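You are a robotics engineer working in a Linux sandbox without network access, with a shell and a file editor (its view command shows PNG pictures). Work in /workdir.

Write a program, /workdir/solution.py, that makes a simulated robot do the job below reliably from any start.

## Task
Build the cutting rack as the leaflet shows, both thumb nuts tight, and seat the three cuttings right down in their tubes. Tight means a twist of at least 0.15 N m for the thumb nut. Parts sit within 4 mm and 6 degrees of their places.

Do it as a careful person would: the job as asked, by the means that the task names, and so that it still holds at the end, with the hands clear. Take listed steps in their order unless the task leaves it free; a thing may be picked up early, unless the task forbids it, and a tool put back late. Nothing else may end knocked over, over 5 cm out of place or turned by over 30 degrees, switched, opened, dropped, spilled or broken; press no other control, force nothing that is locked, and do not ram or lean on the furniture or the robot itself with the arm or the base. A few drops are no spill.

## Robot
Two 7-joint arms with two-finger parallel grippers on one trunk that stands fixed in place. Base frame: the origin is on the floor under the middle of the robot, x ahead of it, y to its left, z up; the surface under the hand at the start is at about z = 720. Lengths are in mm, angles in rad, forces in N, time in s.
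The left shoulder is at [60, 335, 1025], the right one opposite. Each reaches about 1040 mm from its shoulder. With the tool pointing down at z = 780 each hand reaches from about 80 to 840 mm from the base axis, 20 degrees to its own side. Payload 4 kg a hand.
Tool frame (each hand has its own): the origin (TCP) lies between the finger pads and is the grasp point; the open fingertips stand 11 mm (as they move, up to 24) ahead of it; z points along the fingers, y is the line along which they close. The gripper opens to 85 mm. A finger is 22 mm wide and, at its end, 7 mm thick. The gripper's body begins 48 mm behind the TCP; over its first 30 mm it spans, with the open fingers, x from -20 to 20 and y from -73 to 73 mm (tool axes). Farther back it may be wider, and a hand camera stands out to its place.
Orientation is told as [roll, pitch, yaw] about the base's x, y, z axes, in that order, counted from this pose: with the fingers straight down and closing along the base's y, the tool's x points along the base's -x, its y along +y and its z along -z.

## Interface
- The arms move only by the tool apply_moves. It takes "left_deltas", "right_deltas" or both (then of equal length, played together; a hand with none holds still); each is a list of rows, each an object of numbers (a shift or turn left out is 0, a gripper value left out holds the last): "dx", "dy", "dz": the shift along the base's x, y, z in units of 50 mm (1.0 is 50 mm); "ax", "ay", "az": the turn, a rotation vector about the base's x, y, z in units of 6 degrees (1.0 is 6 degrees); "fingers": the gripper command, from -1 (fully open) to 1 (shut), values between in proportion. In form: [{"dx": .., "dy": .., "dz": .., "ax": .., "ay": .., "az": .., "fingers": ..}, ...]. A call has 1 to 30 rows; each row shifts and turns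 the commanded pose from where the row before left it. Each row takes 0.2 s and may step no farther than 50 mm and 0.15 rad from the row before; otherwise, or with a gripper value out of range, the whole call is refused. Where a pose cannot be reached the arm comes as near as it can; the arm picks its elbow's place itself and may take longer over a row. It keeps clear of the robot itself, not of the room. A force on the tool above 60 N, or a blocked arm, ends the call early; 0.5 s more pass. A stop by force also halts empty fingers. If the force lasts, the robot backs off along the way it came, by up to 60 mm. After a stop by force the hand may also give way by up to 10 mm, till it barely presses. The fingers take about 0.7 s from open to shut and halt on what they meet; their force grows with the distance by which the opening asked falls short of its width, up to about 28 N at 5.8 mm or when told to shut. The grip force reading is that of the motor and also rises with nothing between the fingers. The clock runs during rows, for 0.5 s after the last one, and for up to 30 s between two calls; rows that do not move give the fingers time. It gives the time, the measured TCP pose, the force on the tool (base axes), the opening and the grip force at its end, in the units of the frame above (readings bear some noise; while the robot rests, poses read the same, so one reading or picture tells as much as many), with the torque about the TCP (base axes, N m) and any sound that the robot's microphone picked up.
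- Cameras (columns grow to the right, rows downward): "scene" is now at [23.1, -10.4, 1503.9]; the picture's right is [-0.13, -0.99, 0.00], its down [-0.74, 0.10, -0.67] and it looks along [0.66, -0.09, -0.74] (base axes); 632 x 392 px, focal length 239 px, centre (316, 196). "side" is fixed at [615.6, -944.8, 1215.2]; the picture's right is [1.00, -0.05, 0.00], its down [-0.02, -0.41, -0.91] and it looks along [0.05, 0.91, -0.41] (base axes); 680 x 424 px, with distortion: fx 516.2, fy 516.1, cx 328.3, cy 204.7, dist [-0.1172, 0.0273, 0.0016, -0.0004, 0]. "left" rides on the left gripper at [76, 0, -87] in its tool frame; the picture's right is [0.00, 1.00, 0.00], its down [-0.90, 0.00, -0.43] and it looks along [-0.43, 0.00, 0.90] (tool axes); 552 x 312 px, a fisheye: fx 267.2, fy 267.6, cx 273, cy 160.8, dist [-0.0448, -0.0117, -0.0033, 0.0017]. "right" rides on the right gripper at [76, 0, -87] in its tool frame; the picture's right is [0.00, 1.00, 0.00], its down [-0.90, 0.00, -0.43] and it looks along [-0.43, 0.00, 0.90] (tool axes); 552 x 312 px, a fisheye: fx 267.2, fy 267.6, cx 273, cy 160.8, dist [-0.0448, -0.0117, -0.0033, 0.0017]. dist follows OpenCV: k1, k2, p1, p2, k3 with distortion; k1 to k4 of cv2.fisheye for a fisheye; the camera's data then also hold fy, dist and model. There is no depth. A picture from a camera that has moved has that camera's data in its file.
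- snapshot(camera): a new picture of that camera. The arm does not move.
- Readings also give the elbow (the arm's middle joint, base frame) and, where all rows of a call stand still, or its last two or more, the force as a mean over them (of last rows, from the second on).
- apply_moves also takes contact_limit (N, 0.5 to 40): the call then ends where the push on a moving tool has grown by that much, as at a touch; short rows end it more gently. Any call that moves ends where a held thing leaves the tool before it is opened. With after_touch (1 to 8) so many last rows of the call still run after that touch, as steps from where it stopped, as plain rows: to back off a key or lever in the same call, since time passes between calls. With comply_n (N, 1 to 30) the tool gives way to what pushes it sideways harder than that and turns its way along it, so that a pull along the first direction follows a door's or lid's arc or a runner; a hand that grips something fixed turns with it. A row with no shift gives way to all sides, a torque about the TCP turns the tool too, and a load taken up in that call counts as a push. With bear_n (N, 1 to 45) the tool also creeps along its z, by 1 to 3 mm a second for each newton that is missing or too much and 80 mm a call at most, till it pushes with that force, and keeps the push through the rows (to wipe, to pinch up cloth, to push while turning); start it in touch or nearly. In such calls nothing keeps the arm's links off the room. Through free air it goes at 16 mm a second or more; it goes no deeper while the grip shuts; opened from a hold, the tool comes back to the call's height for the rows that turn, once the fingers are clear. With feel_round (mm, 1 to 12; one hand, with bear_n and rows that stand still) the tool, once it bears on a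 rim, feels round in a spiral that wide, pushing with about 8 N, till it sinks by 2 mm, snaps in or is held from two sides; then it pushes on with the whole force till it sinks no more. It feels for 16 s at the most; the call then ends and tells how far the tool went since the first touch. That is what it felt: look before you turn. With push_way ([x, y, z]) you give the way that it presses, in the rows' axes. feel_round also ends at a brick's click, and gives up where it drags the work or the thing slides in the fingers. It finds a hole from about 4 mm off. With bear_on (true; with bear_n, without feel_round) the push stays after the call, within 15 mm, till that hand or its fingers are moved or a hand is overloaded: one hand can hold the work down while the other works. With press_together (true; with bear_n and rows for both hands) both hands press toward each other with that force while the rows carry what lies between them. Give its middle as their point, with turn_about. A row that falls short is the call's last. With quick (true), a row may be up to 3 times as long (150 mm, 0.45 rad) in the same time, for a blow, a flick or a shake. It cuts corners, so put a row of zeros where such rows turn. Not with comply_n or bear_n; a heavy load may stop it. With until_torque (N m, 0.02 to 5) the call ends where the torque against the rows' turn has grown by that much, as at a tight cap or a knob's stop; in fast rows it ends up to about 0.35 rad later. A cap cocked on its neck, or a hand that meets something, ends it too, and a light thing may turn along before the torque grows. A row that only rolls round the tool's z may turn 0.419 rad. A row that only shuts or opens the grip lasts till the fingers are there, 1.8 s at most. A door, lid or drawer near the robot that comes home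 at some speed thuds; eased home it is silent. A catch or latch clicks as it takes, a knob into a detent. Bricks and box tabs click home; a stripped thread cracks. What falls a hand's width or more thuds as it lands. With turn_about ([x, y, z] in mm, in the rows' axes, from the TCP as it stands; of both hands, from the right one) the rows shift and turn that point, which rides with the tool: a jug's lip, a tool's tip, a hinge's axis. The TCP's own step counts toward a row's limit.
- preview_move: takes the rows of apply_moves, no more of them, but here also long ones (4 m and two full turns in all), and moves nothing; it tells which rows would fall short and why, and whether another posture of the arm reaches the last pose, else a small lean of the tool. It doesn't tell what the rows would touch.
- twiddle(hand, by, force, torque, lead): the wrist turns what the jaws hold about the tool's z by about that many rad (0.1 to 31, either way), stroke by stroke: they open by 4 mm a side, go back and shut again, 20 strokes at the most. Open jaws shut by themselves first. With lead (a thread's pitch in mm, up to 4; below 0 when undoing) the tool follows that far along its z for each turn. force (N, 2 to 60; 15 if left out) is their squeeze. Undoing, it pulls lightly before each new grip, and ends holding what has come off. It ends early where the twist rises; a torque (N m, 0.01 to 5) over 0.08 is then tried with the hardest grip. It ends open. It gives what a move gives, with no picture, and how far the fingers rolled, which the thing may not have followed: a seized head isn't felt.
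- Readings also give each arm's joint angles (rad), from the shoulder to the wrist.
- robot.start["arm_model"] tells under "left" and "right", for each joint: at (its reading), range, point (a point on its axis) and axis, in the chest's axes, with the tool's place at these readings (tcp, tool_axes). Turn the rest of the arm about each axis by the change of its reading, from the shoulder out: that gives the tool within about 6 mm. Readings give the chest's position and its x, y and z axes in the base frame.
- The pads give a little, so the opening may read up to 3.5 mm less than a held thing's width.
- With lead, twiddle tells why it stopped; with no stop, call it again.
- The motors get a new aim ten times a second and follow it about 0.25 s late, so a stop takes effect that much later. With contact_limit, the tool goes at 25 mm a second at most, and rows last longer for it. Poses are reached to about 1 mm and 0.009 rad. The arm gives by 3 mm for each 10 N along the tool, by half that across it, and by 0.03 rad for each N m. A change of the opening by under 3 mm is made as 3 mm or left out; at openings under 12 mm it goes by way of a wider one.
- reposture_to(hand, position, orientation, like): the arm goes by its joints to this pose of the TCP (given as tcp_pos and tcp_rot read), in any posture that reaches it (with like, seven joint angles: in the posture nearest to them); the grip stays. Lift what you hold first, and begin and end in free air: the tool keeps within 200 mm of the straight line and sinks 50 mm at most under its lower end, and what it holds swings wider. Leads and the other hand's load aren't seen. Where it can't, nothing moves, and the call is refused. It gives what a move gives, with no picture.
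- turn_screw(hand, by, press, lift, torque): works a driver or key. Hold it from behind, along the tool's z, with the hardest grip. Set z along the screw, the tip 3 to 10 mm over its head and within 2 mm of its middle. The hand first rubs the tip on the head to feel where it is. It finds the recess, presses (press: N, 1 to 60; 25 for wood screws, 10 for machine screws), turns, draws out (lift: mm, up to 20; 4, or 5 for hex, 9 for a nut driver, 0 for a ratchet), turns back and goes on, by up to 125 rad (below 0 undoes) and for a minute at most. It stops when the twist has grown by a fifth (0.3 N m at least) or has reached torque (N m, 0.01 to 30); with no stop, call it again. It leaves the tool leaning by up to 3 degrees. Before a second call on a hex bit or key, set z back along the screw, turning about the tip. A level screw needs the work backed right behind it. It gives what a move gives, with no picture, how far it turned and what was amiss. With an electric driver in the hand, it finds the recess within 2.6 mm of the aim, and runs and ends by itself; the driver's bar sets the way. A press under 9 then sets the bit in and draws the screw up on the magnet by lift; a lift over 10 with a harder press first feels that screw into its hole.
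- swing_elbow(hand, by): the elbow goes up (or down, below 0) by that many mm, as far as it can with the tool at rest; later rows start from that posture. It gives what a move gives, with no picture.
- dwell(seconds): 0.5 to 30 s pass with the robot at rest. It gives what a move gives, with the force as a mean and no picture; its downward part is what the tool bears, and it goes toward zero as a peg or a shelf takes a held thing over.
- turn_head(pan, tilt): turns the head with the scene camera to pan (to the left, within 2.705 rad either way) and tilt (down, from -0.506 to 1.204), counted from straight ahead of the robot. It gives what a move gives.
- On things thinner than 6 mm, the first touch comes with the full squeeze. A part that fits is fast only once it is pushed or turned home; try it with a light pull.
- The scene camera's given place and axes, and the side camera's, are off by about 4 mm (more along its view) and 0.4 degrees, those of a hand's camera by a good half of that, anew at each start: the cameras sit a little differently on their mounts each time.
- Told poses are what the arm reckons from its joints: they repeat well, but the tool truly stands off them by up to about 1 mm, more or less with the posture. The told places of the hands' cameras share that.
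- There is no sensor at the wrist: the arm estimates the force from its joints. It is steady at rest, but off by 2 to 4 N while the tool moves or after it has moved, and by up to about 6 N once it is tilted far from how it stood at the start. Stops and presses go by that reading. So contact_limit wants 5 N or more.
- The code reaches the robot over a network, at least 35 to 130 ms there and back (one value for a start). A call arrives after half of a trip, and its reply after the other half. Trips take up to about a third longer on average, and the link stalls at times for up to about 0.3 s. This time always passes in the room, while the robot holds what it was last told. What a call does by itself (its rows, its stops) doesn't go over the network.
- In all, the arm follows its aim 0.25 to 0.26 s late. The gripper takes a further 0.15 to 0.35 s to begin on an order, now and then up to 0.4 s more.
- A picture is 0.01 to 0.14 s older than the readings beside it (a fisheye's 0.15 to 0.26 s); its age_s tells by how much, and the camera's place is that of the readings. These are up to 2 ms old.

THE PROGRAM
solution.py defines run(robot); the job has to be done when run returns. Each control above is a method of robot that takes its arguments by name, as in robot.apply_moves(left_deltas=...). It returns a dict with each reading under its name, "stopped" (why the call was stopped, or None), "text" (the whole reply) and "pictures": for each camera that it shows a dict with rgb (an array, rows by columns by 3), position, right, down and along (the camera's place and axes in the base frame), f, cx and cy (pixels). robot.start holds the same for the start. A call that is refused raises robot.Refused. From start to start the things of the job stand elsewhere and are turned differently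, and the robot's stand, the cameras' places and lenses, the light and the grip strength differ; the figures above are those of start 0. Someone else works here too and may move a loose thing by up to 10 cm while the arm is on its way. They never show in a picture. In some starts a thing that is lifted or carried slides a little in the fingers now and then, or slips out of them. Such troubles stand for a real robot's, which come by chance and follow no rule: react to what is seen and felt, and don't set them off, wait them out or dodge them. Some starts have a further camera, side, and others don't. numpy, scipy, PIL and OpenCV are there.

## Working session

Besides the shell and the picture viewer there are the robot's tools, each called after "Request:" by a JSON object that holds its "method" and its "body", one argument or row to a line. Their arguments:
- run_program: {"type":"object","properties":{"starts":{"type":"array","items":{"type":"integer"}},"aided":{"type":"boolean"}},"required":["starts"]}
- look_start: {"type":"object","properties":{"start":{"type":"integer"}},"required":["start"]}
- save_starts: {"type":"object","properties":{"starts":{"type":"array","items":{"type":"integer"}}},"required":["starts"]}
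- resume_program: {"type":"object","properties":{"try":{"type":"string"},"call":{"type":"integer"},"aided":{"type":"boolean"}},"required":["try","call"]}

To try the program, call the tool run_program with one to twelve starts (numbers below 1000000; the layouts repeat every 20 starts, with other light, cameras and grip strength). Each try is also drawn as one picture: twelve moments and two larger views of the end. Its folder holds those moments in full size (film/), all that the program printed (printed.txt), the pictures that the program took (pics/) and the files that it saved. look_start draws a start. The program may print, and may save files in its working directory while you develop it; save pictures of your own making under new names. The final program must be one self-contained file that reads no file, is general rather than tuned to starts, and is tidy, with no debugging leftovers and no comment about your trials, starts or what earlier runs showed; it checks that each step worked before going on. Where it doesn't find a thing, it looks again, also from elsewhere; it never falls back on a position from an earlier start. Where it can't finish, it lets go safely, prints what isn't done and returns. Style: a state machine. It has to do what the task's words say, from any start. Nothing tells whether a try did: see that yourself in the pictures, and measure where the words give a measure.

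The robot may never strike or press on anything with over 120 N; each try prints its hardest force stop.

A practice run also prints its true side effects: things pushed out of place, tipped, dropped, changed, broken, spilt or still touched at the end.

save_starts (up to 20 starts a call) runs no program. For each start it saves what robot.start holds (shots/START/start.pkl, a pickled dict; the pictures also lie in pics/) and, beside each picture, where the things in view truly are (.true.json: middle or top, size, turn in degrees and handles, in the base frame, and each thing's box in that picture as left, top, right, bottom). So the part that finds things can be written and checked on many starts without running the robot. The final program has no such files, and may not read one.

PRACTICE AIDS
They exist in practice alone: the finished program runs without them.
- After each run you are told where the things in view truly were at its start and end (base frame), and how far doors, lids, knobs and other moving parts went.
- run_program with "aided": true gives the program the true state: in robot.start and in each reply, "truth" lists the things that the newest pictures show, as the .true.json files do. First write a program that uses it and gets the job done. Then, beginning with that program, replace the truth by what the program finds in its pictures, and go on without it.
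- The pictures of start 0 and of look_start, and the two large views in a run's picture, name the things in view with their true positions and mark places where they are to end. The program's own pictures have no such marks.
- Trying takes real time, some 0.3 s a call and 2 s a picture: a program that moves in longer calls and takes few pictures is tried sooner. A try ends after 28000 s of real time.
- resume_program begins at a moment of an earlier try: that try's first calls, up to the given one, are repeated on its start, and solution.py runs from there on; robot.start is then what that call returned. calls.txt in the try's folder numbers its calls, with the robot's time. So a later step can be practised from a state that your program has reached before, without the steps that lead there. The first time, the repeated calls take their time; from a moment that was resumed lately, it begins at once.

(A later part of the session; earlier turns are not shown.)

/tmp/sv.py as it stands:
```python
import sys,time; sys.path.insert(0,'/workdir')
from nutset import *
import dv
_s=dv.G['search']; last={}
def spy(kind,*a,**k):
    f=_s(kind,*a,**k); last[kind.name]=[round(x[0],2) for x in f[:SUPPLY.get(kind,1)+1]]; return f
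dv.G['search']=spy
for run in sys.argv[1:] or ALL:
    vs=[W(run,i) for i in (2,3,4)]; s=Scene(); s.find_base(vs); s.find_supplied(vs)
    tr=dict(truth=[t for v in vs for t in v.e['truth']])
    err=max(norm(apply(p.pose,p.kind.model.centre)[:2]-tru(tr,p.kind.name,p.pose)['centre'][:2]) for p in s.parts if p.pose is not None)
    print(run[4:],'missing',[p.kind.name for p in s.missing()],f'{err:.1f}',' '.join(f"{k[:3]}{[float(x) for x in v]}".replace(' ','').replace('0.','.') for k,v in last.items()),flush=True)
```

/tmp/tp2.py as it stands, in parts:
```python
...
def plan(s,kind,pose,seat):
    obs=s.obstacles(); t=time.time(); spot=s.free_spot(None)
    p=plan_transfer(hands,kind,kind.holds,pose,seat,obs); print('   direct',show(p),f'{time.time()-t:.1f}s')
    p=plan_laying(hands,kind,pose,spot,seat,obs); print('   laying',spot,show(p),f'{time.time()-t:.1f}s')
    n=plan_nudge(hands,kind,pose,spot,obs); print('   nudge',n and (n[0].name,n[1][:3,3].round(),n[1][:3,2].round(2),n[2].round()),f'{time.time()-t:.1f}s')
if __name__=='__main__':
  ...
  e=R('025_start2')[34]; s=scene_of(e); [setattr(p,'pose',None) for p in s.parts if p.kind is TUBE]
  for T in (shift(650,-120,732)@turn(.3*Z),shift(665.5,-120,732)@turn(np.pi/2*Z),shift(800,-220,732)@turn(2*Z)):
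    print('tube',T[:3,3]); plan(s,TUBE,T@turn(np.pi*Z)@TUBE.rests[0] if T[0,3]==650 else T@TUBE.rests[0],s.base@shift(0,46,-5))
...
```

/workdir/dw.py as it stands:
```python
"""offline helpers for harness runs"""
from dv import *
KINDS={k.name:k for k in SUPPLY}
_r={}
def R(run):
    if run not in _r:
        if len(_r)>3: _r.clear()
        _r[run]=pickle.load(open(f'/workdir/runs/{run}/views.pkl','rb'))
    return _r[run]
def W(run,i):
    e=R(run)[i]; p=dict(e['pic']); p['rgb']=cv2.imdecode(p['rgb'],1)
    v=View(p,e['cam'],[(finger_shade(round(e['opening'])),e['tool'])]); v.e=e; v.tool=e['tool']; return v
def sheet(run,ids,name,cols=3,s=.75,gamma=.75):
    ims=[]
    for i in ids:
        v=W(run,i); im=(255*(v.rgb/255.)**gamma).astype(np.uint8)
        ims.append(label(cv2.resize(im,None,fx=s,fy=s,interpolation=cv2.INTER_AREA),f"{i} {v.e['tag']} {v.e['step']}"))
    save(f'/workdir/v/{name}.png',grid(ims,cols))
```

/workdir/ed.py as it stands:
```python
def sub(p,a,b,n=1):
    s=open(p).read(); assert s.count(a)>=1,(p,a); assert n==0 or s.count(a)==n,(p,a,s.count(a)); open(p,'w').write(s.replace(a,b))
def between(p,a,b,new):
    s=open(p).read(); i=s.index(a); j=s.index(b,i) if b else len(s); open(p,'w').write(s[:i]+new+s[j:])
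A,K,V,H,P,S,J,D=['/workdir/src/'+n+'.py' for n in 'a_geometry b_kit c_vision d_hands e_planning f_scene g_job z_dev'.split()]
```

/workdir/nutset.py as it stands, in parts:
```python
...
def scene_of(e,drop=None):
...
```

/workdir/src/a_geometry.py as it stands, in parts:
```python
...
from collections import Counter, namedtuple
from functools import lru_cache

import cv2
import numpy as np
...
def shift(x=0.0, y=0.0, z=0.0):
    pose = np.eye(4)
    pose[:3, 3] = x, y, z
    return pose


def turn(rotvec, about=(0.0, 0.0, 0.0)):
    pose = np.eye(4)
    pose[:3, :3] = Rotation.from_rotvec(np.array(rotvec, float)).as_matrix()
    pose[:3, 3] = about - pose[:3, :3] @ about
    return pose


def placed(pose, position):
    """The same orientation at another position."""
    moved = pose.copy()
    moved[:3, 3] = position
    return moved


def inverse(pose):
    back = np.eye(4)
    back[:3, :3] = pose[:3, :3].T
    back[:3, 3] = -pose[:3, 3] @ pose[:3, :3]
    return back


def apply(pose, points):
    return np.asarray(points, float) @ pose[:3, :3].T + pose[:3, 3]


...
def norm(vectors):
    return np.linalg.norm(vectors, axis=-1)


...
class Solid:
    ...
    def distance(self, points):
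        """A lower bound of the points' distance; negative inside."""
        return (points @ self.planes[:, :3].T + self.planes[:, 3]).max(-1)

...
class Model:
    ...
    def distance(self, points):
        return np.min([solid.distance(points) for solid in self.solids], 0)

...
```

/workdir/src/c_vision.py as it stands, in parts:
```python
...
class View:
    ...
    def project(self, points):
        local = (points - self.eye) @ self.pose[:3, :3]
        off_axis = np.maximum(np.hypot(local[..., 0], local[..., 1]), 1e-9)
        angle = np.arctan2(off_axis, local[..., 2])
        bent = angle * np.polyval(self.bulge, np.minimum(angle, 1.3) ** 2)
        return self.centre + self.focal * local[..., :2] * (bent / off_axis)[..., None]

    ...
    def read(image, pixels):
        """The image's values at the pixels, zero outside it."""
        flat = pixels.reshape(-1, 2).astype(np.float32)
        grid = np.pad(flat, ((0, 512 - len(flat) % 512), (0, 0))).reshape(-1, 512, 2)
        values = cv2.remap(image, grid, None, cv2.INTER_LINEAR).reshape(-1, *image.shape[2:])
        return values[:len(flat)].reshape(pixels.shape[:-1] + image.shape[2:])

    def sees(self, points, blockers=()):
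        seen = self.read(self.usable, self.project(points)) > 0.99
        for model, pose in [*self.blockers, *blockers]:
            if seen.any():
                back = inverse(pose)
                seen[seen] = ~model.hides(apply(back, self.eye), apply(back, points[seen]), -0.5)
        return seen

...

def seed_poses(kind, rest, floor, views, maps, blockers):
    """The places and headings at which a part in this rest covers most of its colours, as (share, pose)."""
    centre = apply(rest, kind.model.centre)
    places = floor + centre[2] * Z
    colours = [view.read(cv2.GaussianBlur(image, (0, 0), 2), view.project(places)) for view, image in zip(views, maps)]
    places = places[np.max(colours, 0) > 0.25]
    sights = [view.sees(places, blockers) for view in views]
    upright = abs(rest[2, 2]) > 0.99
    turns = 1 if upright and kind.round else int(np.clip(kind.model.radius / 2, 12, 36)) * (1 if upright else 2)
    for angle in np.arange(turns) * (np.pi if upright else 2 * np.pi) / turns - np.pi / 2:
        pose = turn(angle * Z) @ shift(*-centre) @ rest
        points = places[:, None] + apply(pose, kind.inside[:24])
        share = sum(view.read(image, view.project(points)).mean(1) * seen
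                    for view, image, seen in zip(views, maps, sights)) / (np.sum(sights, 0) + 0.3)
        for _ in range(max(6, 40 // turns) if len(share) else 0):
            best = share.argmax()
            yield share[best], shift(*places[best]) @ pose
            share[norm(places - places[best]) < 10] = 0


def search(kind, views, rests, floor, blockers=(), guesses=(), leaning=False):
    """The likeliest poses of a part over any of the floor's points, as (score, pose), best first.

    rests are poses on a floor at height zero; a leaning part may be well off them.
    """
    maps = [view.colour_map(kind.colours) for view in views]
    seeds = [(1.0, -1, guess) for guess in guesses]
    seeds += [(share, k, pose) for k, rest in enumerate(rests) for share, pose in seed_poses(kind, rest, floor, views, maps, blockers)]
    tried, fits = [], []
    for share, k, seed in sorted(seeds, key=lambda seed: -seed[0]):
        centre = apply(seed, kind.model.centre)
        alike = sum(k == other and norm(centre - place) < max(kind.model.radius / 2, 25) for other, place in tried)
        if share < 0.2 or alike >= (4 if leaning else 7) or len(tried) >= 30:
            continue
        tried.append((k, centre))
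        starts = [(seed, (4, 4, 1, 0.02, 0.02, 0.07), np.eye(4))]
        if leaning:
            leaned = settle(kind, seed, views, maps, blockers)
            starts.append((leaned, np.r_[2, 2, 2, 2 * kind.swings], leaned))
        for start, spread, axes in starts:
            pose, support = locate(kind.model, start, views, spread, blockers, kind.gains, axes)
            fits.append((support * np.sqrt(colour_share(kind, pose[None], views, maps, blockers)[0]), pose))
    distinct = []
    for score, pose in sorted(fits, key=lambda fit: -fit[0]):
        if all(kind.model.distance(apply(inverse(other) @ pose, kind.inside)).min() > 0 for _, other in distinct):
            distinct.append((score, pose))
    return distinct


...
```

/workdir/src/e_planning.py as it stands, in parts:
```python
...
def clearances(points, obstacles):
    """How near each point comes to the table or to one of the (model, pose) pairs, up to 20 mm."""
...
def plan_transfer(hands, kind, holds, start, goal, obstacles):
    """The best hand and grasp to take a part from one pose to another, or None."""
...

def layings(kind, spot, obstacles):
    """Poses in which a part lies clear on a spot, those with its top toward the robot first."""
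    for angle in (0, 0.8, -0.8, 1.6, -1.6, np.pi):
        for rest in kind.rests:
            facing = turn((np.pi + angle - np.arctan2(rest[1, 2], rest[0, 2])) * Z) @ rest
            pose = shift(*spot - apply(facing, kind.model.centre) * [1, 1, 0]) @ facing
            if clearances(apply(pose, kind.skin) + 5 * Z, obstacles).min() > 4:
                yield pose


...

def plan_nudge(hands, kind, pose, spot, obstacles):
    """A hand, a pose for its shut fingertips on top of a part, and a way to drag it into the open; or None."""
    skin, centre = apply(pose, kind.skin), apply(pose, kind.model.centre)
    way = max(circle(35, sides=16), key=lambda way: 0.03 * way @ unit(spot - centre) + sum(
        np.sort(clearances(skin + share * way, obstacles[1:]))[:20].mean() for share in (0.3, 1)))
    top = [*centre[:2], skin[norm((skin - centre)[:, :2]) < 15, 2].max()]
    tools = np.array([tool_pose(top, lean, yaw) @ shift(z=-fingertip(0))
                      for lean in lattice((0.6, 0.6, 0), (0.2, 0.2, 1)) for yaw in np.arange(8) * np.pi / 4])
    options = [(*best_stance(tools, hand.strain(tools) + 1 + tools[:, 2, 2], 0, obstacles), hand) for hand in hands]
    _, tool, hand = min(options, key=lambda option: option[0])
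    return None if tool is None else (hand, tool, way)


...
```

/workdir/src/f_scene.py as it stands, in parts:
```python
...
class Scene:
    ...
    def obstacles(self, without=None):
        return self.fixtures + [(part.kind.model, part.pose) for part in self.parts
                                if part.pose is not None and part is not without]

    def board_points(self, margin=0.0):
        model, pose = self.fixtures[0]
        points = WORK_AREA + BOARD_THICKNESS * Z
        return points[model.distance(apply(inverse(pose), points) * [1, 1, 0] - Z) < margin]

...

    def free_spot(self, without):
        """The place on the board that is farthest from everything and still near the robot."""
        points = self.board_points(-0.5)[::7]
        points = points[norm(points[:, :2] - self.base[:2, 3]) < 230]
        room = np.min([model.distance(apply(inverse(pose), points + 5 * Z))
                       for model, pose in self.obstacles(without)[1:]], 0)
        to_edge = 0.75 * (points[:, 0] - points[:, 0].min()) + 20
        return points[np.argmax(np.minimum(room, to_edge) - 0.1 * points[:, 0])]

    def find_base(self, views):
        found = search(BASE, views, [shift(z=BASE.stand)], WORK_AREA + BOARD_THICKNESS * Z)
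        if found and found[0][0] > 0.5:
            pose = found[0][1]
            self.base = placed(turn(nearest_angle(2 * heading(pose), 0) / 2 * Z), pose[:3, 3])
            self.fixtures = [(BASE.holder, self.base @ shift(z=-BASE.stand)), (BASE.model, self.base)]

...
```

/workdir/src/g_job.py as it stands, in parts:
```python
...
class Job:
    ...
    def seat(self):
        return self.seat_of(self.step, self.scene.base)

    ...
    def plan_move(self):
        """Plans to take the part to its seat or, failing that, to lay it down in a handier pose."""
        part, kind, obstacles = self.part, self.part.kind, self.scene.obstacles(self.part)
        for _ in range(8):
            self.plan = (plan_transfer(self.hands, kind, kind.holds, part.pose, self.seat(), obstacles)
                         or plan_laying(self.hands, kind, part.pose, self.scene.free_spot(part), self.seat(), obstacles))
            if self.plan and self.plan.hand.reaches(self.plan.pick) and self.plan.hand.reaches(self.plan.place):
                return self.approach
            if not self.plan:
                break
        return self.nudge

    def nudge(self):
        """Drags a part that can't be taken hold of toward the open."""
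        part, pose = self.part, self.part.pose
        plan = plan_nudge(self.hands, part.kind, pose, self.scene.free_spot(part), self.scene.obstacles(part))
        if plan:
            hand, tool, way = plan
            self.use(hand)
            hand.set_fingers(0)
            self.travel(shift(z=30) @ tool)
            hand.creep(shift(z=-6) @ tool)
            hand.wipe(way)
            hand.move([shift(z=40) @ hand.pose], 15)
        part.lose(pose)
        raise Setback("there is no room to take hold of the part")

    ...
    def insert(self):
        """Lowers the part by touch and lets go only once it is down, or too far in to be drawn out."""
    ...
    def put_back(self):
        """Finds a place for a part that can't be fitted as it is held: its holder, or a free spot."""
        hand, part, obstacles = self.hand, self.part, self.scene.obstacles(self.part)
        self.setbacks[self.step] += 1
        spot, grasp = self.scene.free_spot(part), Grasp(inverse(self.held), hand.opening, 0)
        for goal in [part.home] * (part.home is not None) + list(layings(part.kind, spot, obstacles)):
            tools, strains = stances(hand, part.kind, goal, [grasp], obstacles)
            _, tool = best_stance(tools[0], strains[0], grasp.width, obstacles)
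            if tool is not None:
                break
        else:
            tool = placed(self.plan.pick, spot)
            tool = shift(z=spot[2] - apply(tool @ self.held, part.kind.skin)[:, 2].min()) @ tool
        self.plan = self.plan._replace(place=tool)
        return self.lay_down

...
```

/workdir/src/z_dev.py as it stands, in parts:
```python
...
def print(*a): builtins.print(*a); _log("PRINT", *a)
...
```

```bash
cd /workdir && python3 - <<'E'
from ed import *
between(V,'def seed_poses(','def search(','''def seed_poses(kind, rest, floor, views, maps, blockers):
    """The places and headings at which a part in this rest covers more of its colours than lie round it."""
    centre = apply(rest, kind.model.centre)
    places = floor + centre[2] * Z
    colours = [view.read(cv2.GaussianBlur(image, (0, 0), 2), view.project(places)) for view, image in zip(views, maps)]
    places = places[np.max(colours, 0) > 0.25]
    if not len(places):
        return
    sights = [view.sees(places, blockers) for view in views]
    sizes = [int(4 * kind.model.radius * view.focal[0] / norm(places - view.eye).min()) for view in views]
    contrasts = [image - 0.7 * cv2.blur(image, (size, size)) for image, size in zip(maps, sizes)]
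    upright = abs(rest[2, 2]) > 0.99
    turns = 1 if upright and kind.round else int(np.clip(kind.model.radius / 2, 12, 36)) * (1 if upright else 2)
    for angle in np.arange(turns) * (np.pi if upright else 2 * np.pi) / turns - np.pi / 2:
        pose = turn(angle * Z) @ shift(*-centre) @ rest
        points = places[:, None] + apply(pose, kind.inside[:24])
        share = sum(view.read(image, view.project(points)).mean(1) * seen
                    for view, image, seen in zip(views, contrasts, sights)) / (np.sum(sights, 0) + 0.3)
        for _ in range(max(6, 40 // turns)):
            best = share.argmax()
            yield share[best], shift(*places[best]) @ pose
            share[norm(places - places[best]) < 10] = 0


''')
sub(V,'if share < 0.2 or','if share < 0.1 or')
between(S,'    def free_spot(','    def find_base','''    def free_spots(self, part):
        """Places on the board with room round them, near the robot and the rack, best first."""
        points = self.board_points(-0.5)[::7]
        room = np.min([model.distance(apply(inverse(pose), points + 5 * Z)) for model, pose in self.obstacles(part)[1:]], 0)
        room = np.minimum(room, points[:, 0] - points[:, 0].min() + 10)
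        merit = np.minimum(room, 70) - 0.15 * np.maximum(points[:, 0] - 660, 0) - 0.03 * np.abs(points[:, 1])
        spots = []
        for _ in range(3):
            spots.append(points[merit.argmax()])
            merit[norm(points - spots[-1]) < 70] = -np.inf
        return spots

''')
between(P,'def layings(','def plan_nudge','''def layings(kind, spots, obstacles):
    """Poses in which a part lies clear on one of some spots, those with its top toward the robot first."""
    for spot, angle, rest in product(spots, (0, 0.8, -0.8, 1.6, -1.6, np.pi), kind.rests):
        facing = turn((np.pi + angle - np.arctan2(rest[1, 2], rest[0, 2])) * Z) @ rest
        pose = shift(*spot - apply(facing, kind.model.centre) * [1, 1, 0]) @ facing
        if clearances(apply(pose, kind.skin), obstacles[1:]).min() > 10:
            yield pose


def plan_laying(hands, kind, start, spots, seat, obstacles):
    """A transfer that lays a part on a free spot, from where it can go to its seat, or None."""
    for goal in layings(kind, spots, obstacles):
        plan = plan_transfer(hands, kind, kind.holds + kind.rescues, start, goal, obstacles)
        if plan and plan_transfer(hands, kind, kind.holds, goal, seat, obstacles):
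            return plan
    return None


''')
sub(A,'from functools import lru_cache\n','from functools import lru_cache\nfrom itertools import product\n')
sub(J,'part.pose, self.scene.free_spot(part), self.seat()','part.pose, self.scene.free_spots(part), self.seat()')
sub(J,'pose, self.scene.free_spot(part), self.scene','pose, self.scene.free_spots(part)[0], self.scene')
sub(J,'spot, grasp = self.scene.free_spot(part),','spots, grasp = self.scene.free_spots(part),')
sub(J,'layings(part.kind, spot, obstacles)','layings(part.kind, spots, obstacles)')
sub(J,'''placed(self.plan.pick, spot)
            tool = shift(z=spot[2] -''','''placed(self.plan.pick, spots[0])
            tool = shift(z=spots[0][2] -''')
E
sed -i 's/spot=s.free_spot(None)/spot=s.free_spots(None)/; s/plan_nudge(hands,kind,pose,spot,obs)/plan_nudge(hands,kind,pose,spot[0],obs)/; s/   laying.,spot,/   laying'"'"',np.array(spot)[:,:2].ravel(),/; s/shift(800,-220,732)/shift(800,-280,732)/' /tmp/tp2.py; (timeout 560 python3 /tmp/sv.py > /tmp/sv.out &) ; python3 /tmp/tp2.py | grep -v nudge; sleep 20; cat /tmp/sv.out
```

```text
025_start11 29s c[705 168 755] t 69 | err [0.2 0.2 2.4] true t70
   direct left cost 2.15 w64 pick [706. 181. 759.] f[  0.  20. -98.] place [719.  24. 774.] f[ -0. -84. -54.] 0.2s
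   laying [618. -44. 660. 313. 615.  31.] left cost 1.05 w50 pick [705. 156. 779.] f[ -1. -39. -92.] place [598. -44. 757.] f[  -3.    0. -100.] 0.5s
025_start6 25s c[744  76 742] t 86 | err [ 0.7 -0.8 -2. ] true t85
   direct None 0.1s
   laying [618. -50. 645. 313. 615.  34.] left cost 1.40 w34 pick [703.  98. 759.] f[  6. -10. -99.] place [663. -50. 759.] f[  -3.    0. -100.] 0.5s
025_start5 31s c[708 150 749] t 90 | err [ 0.4  0.2 -2.4] true t90
   direct right cost 2.24 w64 pick [714. 156. 754.] f[ 58.  58. -57.] place [718.   8. 774.] f[  0.  56. -83.] 0.2s
   laying [618. -53. 660. 313. 615.  28.] left cost 0.37 w34 pick [738. 180. 766.] f[ 12.  11. -99.] place [659. -53. 757.] f[ 17.   0. -99.] 0.7s
025_start3 37s c[810 -86 744] t 15 | err [-0.9  0.5 -0.1] true t22
   direct right cost 1.80 w42.5 pick [808. -89. 760.] f[ 14.  19. -97.] place [717. -72. 831.] f[ 11. -20. -97.] 0.9s
   laying [618. -44. 615.  31. 660. 313.] right cost 1.75 w42.5 pick [805. -85. 762.] f[ 25.  -0. -97.] place [618. -44. 755.] f[   0.    0. -100.] 2.8s
nut 0.0
   direct left cost 0.47 w24 pick [674. 102. 761.] f[ 28.  -9. -96.] place [714.  17. 856.] f[ 26. -15. -96.] 1.7s
   laying [618. -47. 654. 313. 621. 109.] left cost 0.40 w24 pick [680. 100. 759.] f[   0.   -0. -100.] place [618. -47. 759.] f[   0.   -0. -100.] 7.7s
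nut 89.99999999999999
   direct left cost 1.65 w24 pick [688. 112. 761.] f[-14. -23. -96.] place [705.  23. 842.] f[ 83. -48. -27.] 0.2s
   laying [618. -47. 654. 313. 621. 109.] left cost 1.23 w24 pick [688. 112. 761.] f[-14. -23. -96.] place [611. -47. 761.] f[ 27.  -0. -96.] 0.7s
nut 45.83662361046585
   direct left cost 0.64 w24 pick [685. 107. 761.] f[  -5.   -8. -100.] place [709.  20. 850.] f[ 56. -32. -76.] 0.3s
   laying [618. -47. 654. 313. 621. 109.] left cost 1.30 w24 pick [687. 111. 763.] f[-16. -25. -96.] place [610. -42. 759.] f[ 42. -24. -88.] 2.6s
nut 180.0
   direct None 0.2s
   laying [618. -47. 654. 313. 621. 109.] left cost 2.89 w24 pick [667. 104. 756.] f[ 64. -21. -74.] place [618. -30. 758.] f[  2. -74. -68.] 2.4s
tube [ 650. -120.  732.]
   direct right cost 1.62 w24 pick [ 554. -147.  754.] f[ 78.   7. -62.] place [709. -28. 847.] f[ 64.  -0. -76.] 0.8s
   laying [618. -44. 621. 112. 660. 313.] right cost 0.19 w24 pick [ 625. -128.  761.] f[ 35.  11. -93.] place [638. -44. 761.] f[ 36.  -0. -93.] 2.0s
tube [ 665.5 -120.   732. ]
   direct None 0.2s
   laying [618. -44. 621. 112. 660. 313.] None 1.7s
tube [ 800. -280.  732.]
   direct right cost 2.54 w24 pick [ 763. -200.  763.] f[   3.   -6. -100.] place [700. -28. 836.] f[100.  -0.  -7.] 1.2s
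   laying [618. -44. 621. 112. 660. 313.] right cost 0.67 w24 pick [ 789. -256.  761.] f[ 15. -33. -93.] place [638. -44. 761.] f[ 36.   0. -93.] 2.1s
cutting 0
   direct right cost 0.53 w25 pick [ 623. -120.  763.] f[   1.   -0. -100.] place [704. -37. 855.] f[ 86.  50. -12.] 0.1s
   laying [618. -44. 621. 112. 660. 313.] right cost 0.64 w25 pick [ 613. -120.  763.] f[ 16.   0. -99.] place [616. -44. 763.] f[-16.   0. -99.] 0.1s
cutting 1.5
   direct right cost 0.56 w25 pick [ 611. -107.  763.] f[   0.    1. -100.] place [704. -37. 855.] f[ 86.  50. -12.] 0.0s
   laying [618. -44. 621. 112. 660. 313.] left cost 0.37 w25 pick [ 611. -110.  763.] f[ -2. -24. -97.] place [609. -44. 763.] f[ 24.  -0. -97.] 0.1s
cutting 3
   direct right cost 0.82 w25 pick [ 597. -118.  763.] f[  -1.    0. -100.] place [704. -37. 855.] f[ 86.  50. -12.] 0.0s
   laying [618. -44. 621. 112. 660. 313.] right cost 0.30 w25 pick [ 600. -119.  763.] f[ 24.  -3. -97.] place [609. -44. 763.] f[ 24.  -0. -97.] 0.1s
start0 missing [] 2.7 bas[.7] upr[.69,.69] rai[.66,.08] thu[.65,.61,.1] tub[.44,.39,.36,.27] gre[.5,.19] pin[.49,.27] yel[.4,.29]
start1 missing ['tube'] 4.3 bas[.67] upr[.68,.67,.25] rai[.65,.05] thu[.61,.57,.04] tub[.43,.36,.28,.23] gre[.48,.2] pin[.48,.32] yel[.33,.27]
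start2 missing ['tube', 'tube', 'tube'] 4.0 bas[.63,.2] upr[.59,.58,.17] rai[.42,.1] thu[.56,.5,.09] tub[.25,.24,.19,.16] gre[.35,.15] pin[.41,.21] yel[.35,.31]
start3 missing [] 2.7 bas[.71] upr[.65,.64] rai[.68,.07] thu[.68,.5,.12] tub[.44,.39,.36,.25] gre[.44,.18] pin[.51,.27] yel[.35,.29]
start4 missing [] 4.1 bas[.69] upr[.69,.68] rai[.69,.07] thu[.67,.59,.12] tub[.52,.45,.41,.28] gre[.48,.19] pin[.53,.29] yel[.39,.32]
start5 missing [] 3.9 bas[.69] upr[.66,.66] rai[.59,.07] thu[.59,.5,.18] tub[.38,.36,.31,.21] gre[.43,.17] pin[.51,.24] yel[.37,.31]
start6 missing [] 3.6 bas[.71,.26] upr[.7,.66] rai[.74,.06] thu[.69,.63,.13] tub[.49,.43,.43,.27] gre[.52,.2] pin[.54,.27] yel[.43,.27]
start7 missing ['tube'] 3.8 bas[.66] upr[.69,.69] rai[.55,.1] thu[.66,.56,.07] tub[.39,.31,.25,.21] gre[.46,.17] pin[.48,.22] yel[.38,.29]
start8 missing [] 3.4 bas[.7,.2] upr[.68,.68] rai[.77,.07] thu[.69,.68,.25] tub[.61,.51,.5,.34] gre[.51,.21] pin[.53,.33] yel[.41,.28]
start9 missing [] 3.8 bas[.68] upr[.69,.66] rai[.72,.06] thu[.67,.63,.22] tub[.56,.45,.44,.28] gre[.5,.19] pin[.51,.32] yel[.39,.27]
```

```bash
cd /workdir && cat > /tmp/t4.py <<'E'
import sys; sys.path.insert(0,'/workdir')
from nutset import *
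for run in ('025_start2','025_start7','025_start5','025_start8'):
  for i in (2,3):
    v=W(run,i); log=np.log(v.light); s=scene_of(R(run)[12]); 
    def ch(P):
        P=P[v.sees(P,s.obstacles()[1:])]; u=v.project(P); L=v.read(log,u); return np.c_[L[:,0]-L[:,1],L[:,2]-L[:,1],v.read(v.rgb,u)[:,0],v.read(v.rgb,u)[:,1]]
    B=ch(s.board_points(-1)[::3]+Z); T=WORK_AREA[(WORK_AREA[:,0]>900)&(WORK_AREA[:,0]<960)&(abs(WORK_AREA[:,1]+75)<380)]; T=ch(T)
    print(run[4:],i,'board',' '.join(f"G{lo}:n{((B[:,3]>=lo)&(B[:,3]<lo+25)).sum()} {np.median(B[(B[:,3]>=lo)&(B[:,3]<lo+25)],0)[:3]}" for lo in range(130,255,25) if ((B[:,3]>=lo)&(B[:,3]<lo+25)).sum()>10).replace('  ',' '),'table',np.median(T,0))
E
python3 /tmp/t4.py
```

```text
start2 2 board  table [  0.55  -0.83 231.   179.  ]
start2 3 board  table [  0.57  -0.85 221.   170.  ]
start7 2 board  table [  0.64  -0.96 217.   162.  ]
start7 3 board  table [  0.64  -0.97 191.   142.  ]
start5 2 board  table [  0.61  -0.84 215.   162.  ]
start5 3 board  table [  0.61  -0.85 190.   143.  ]
start8 2 board  table [  0.68  -0.88 188.   137.  ]
start8 3 board  table [  0.67  -0.87 186.   136.  ]
```

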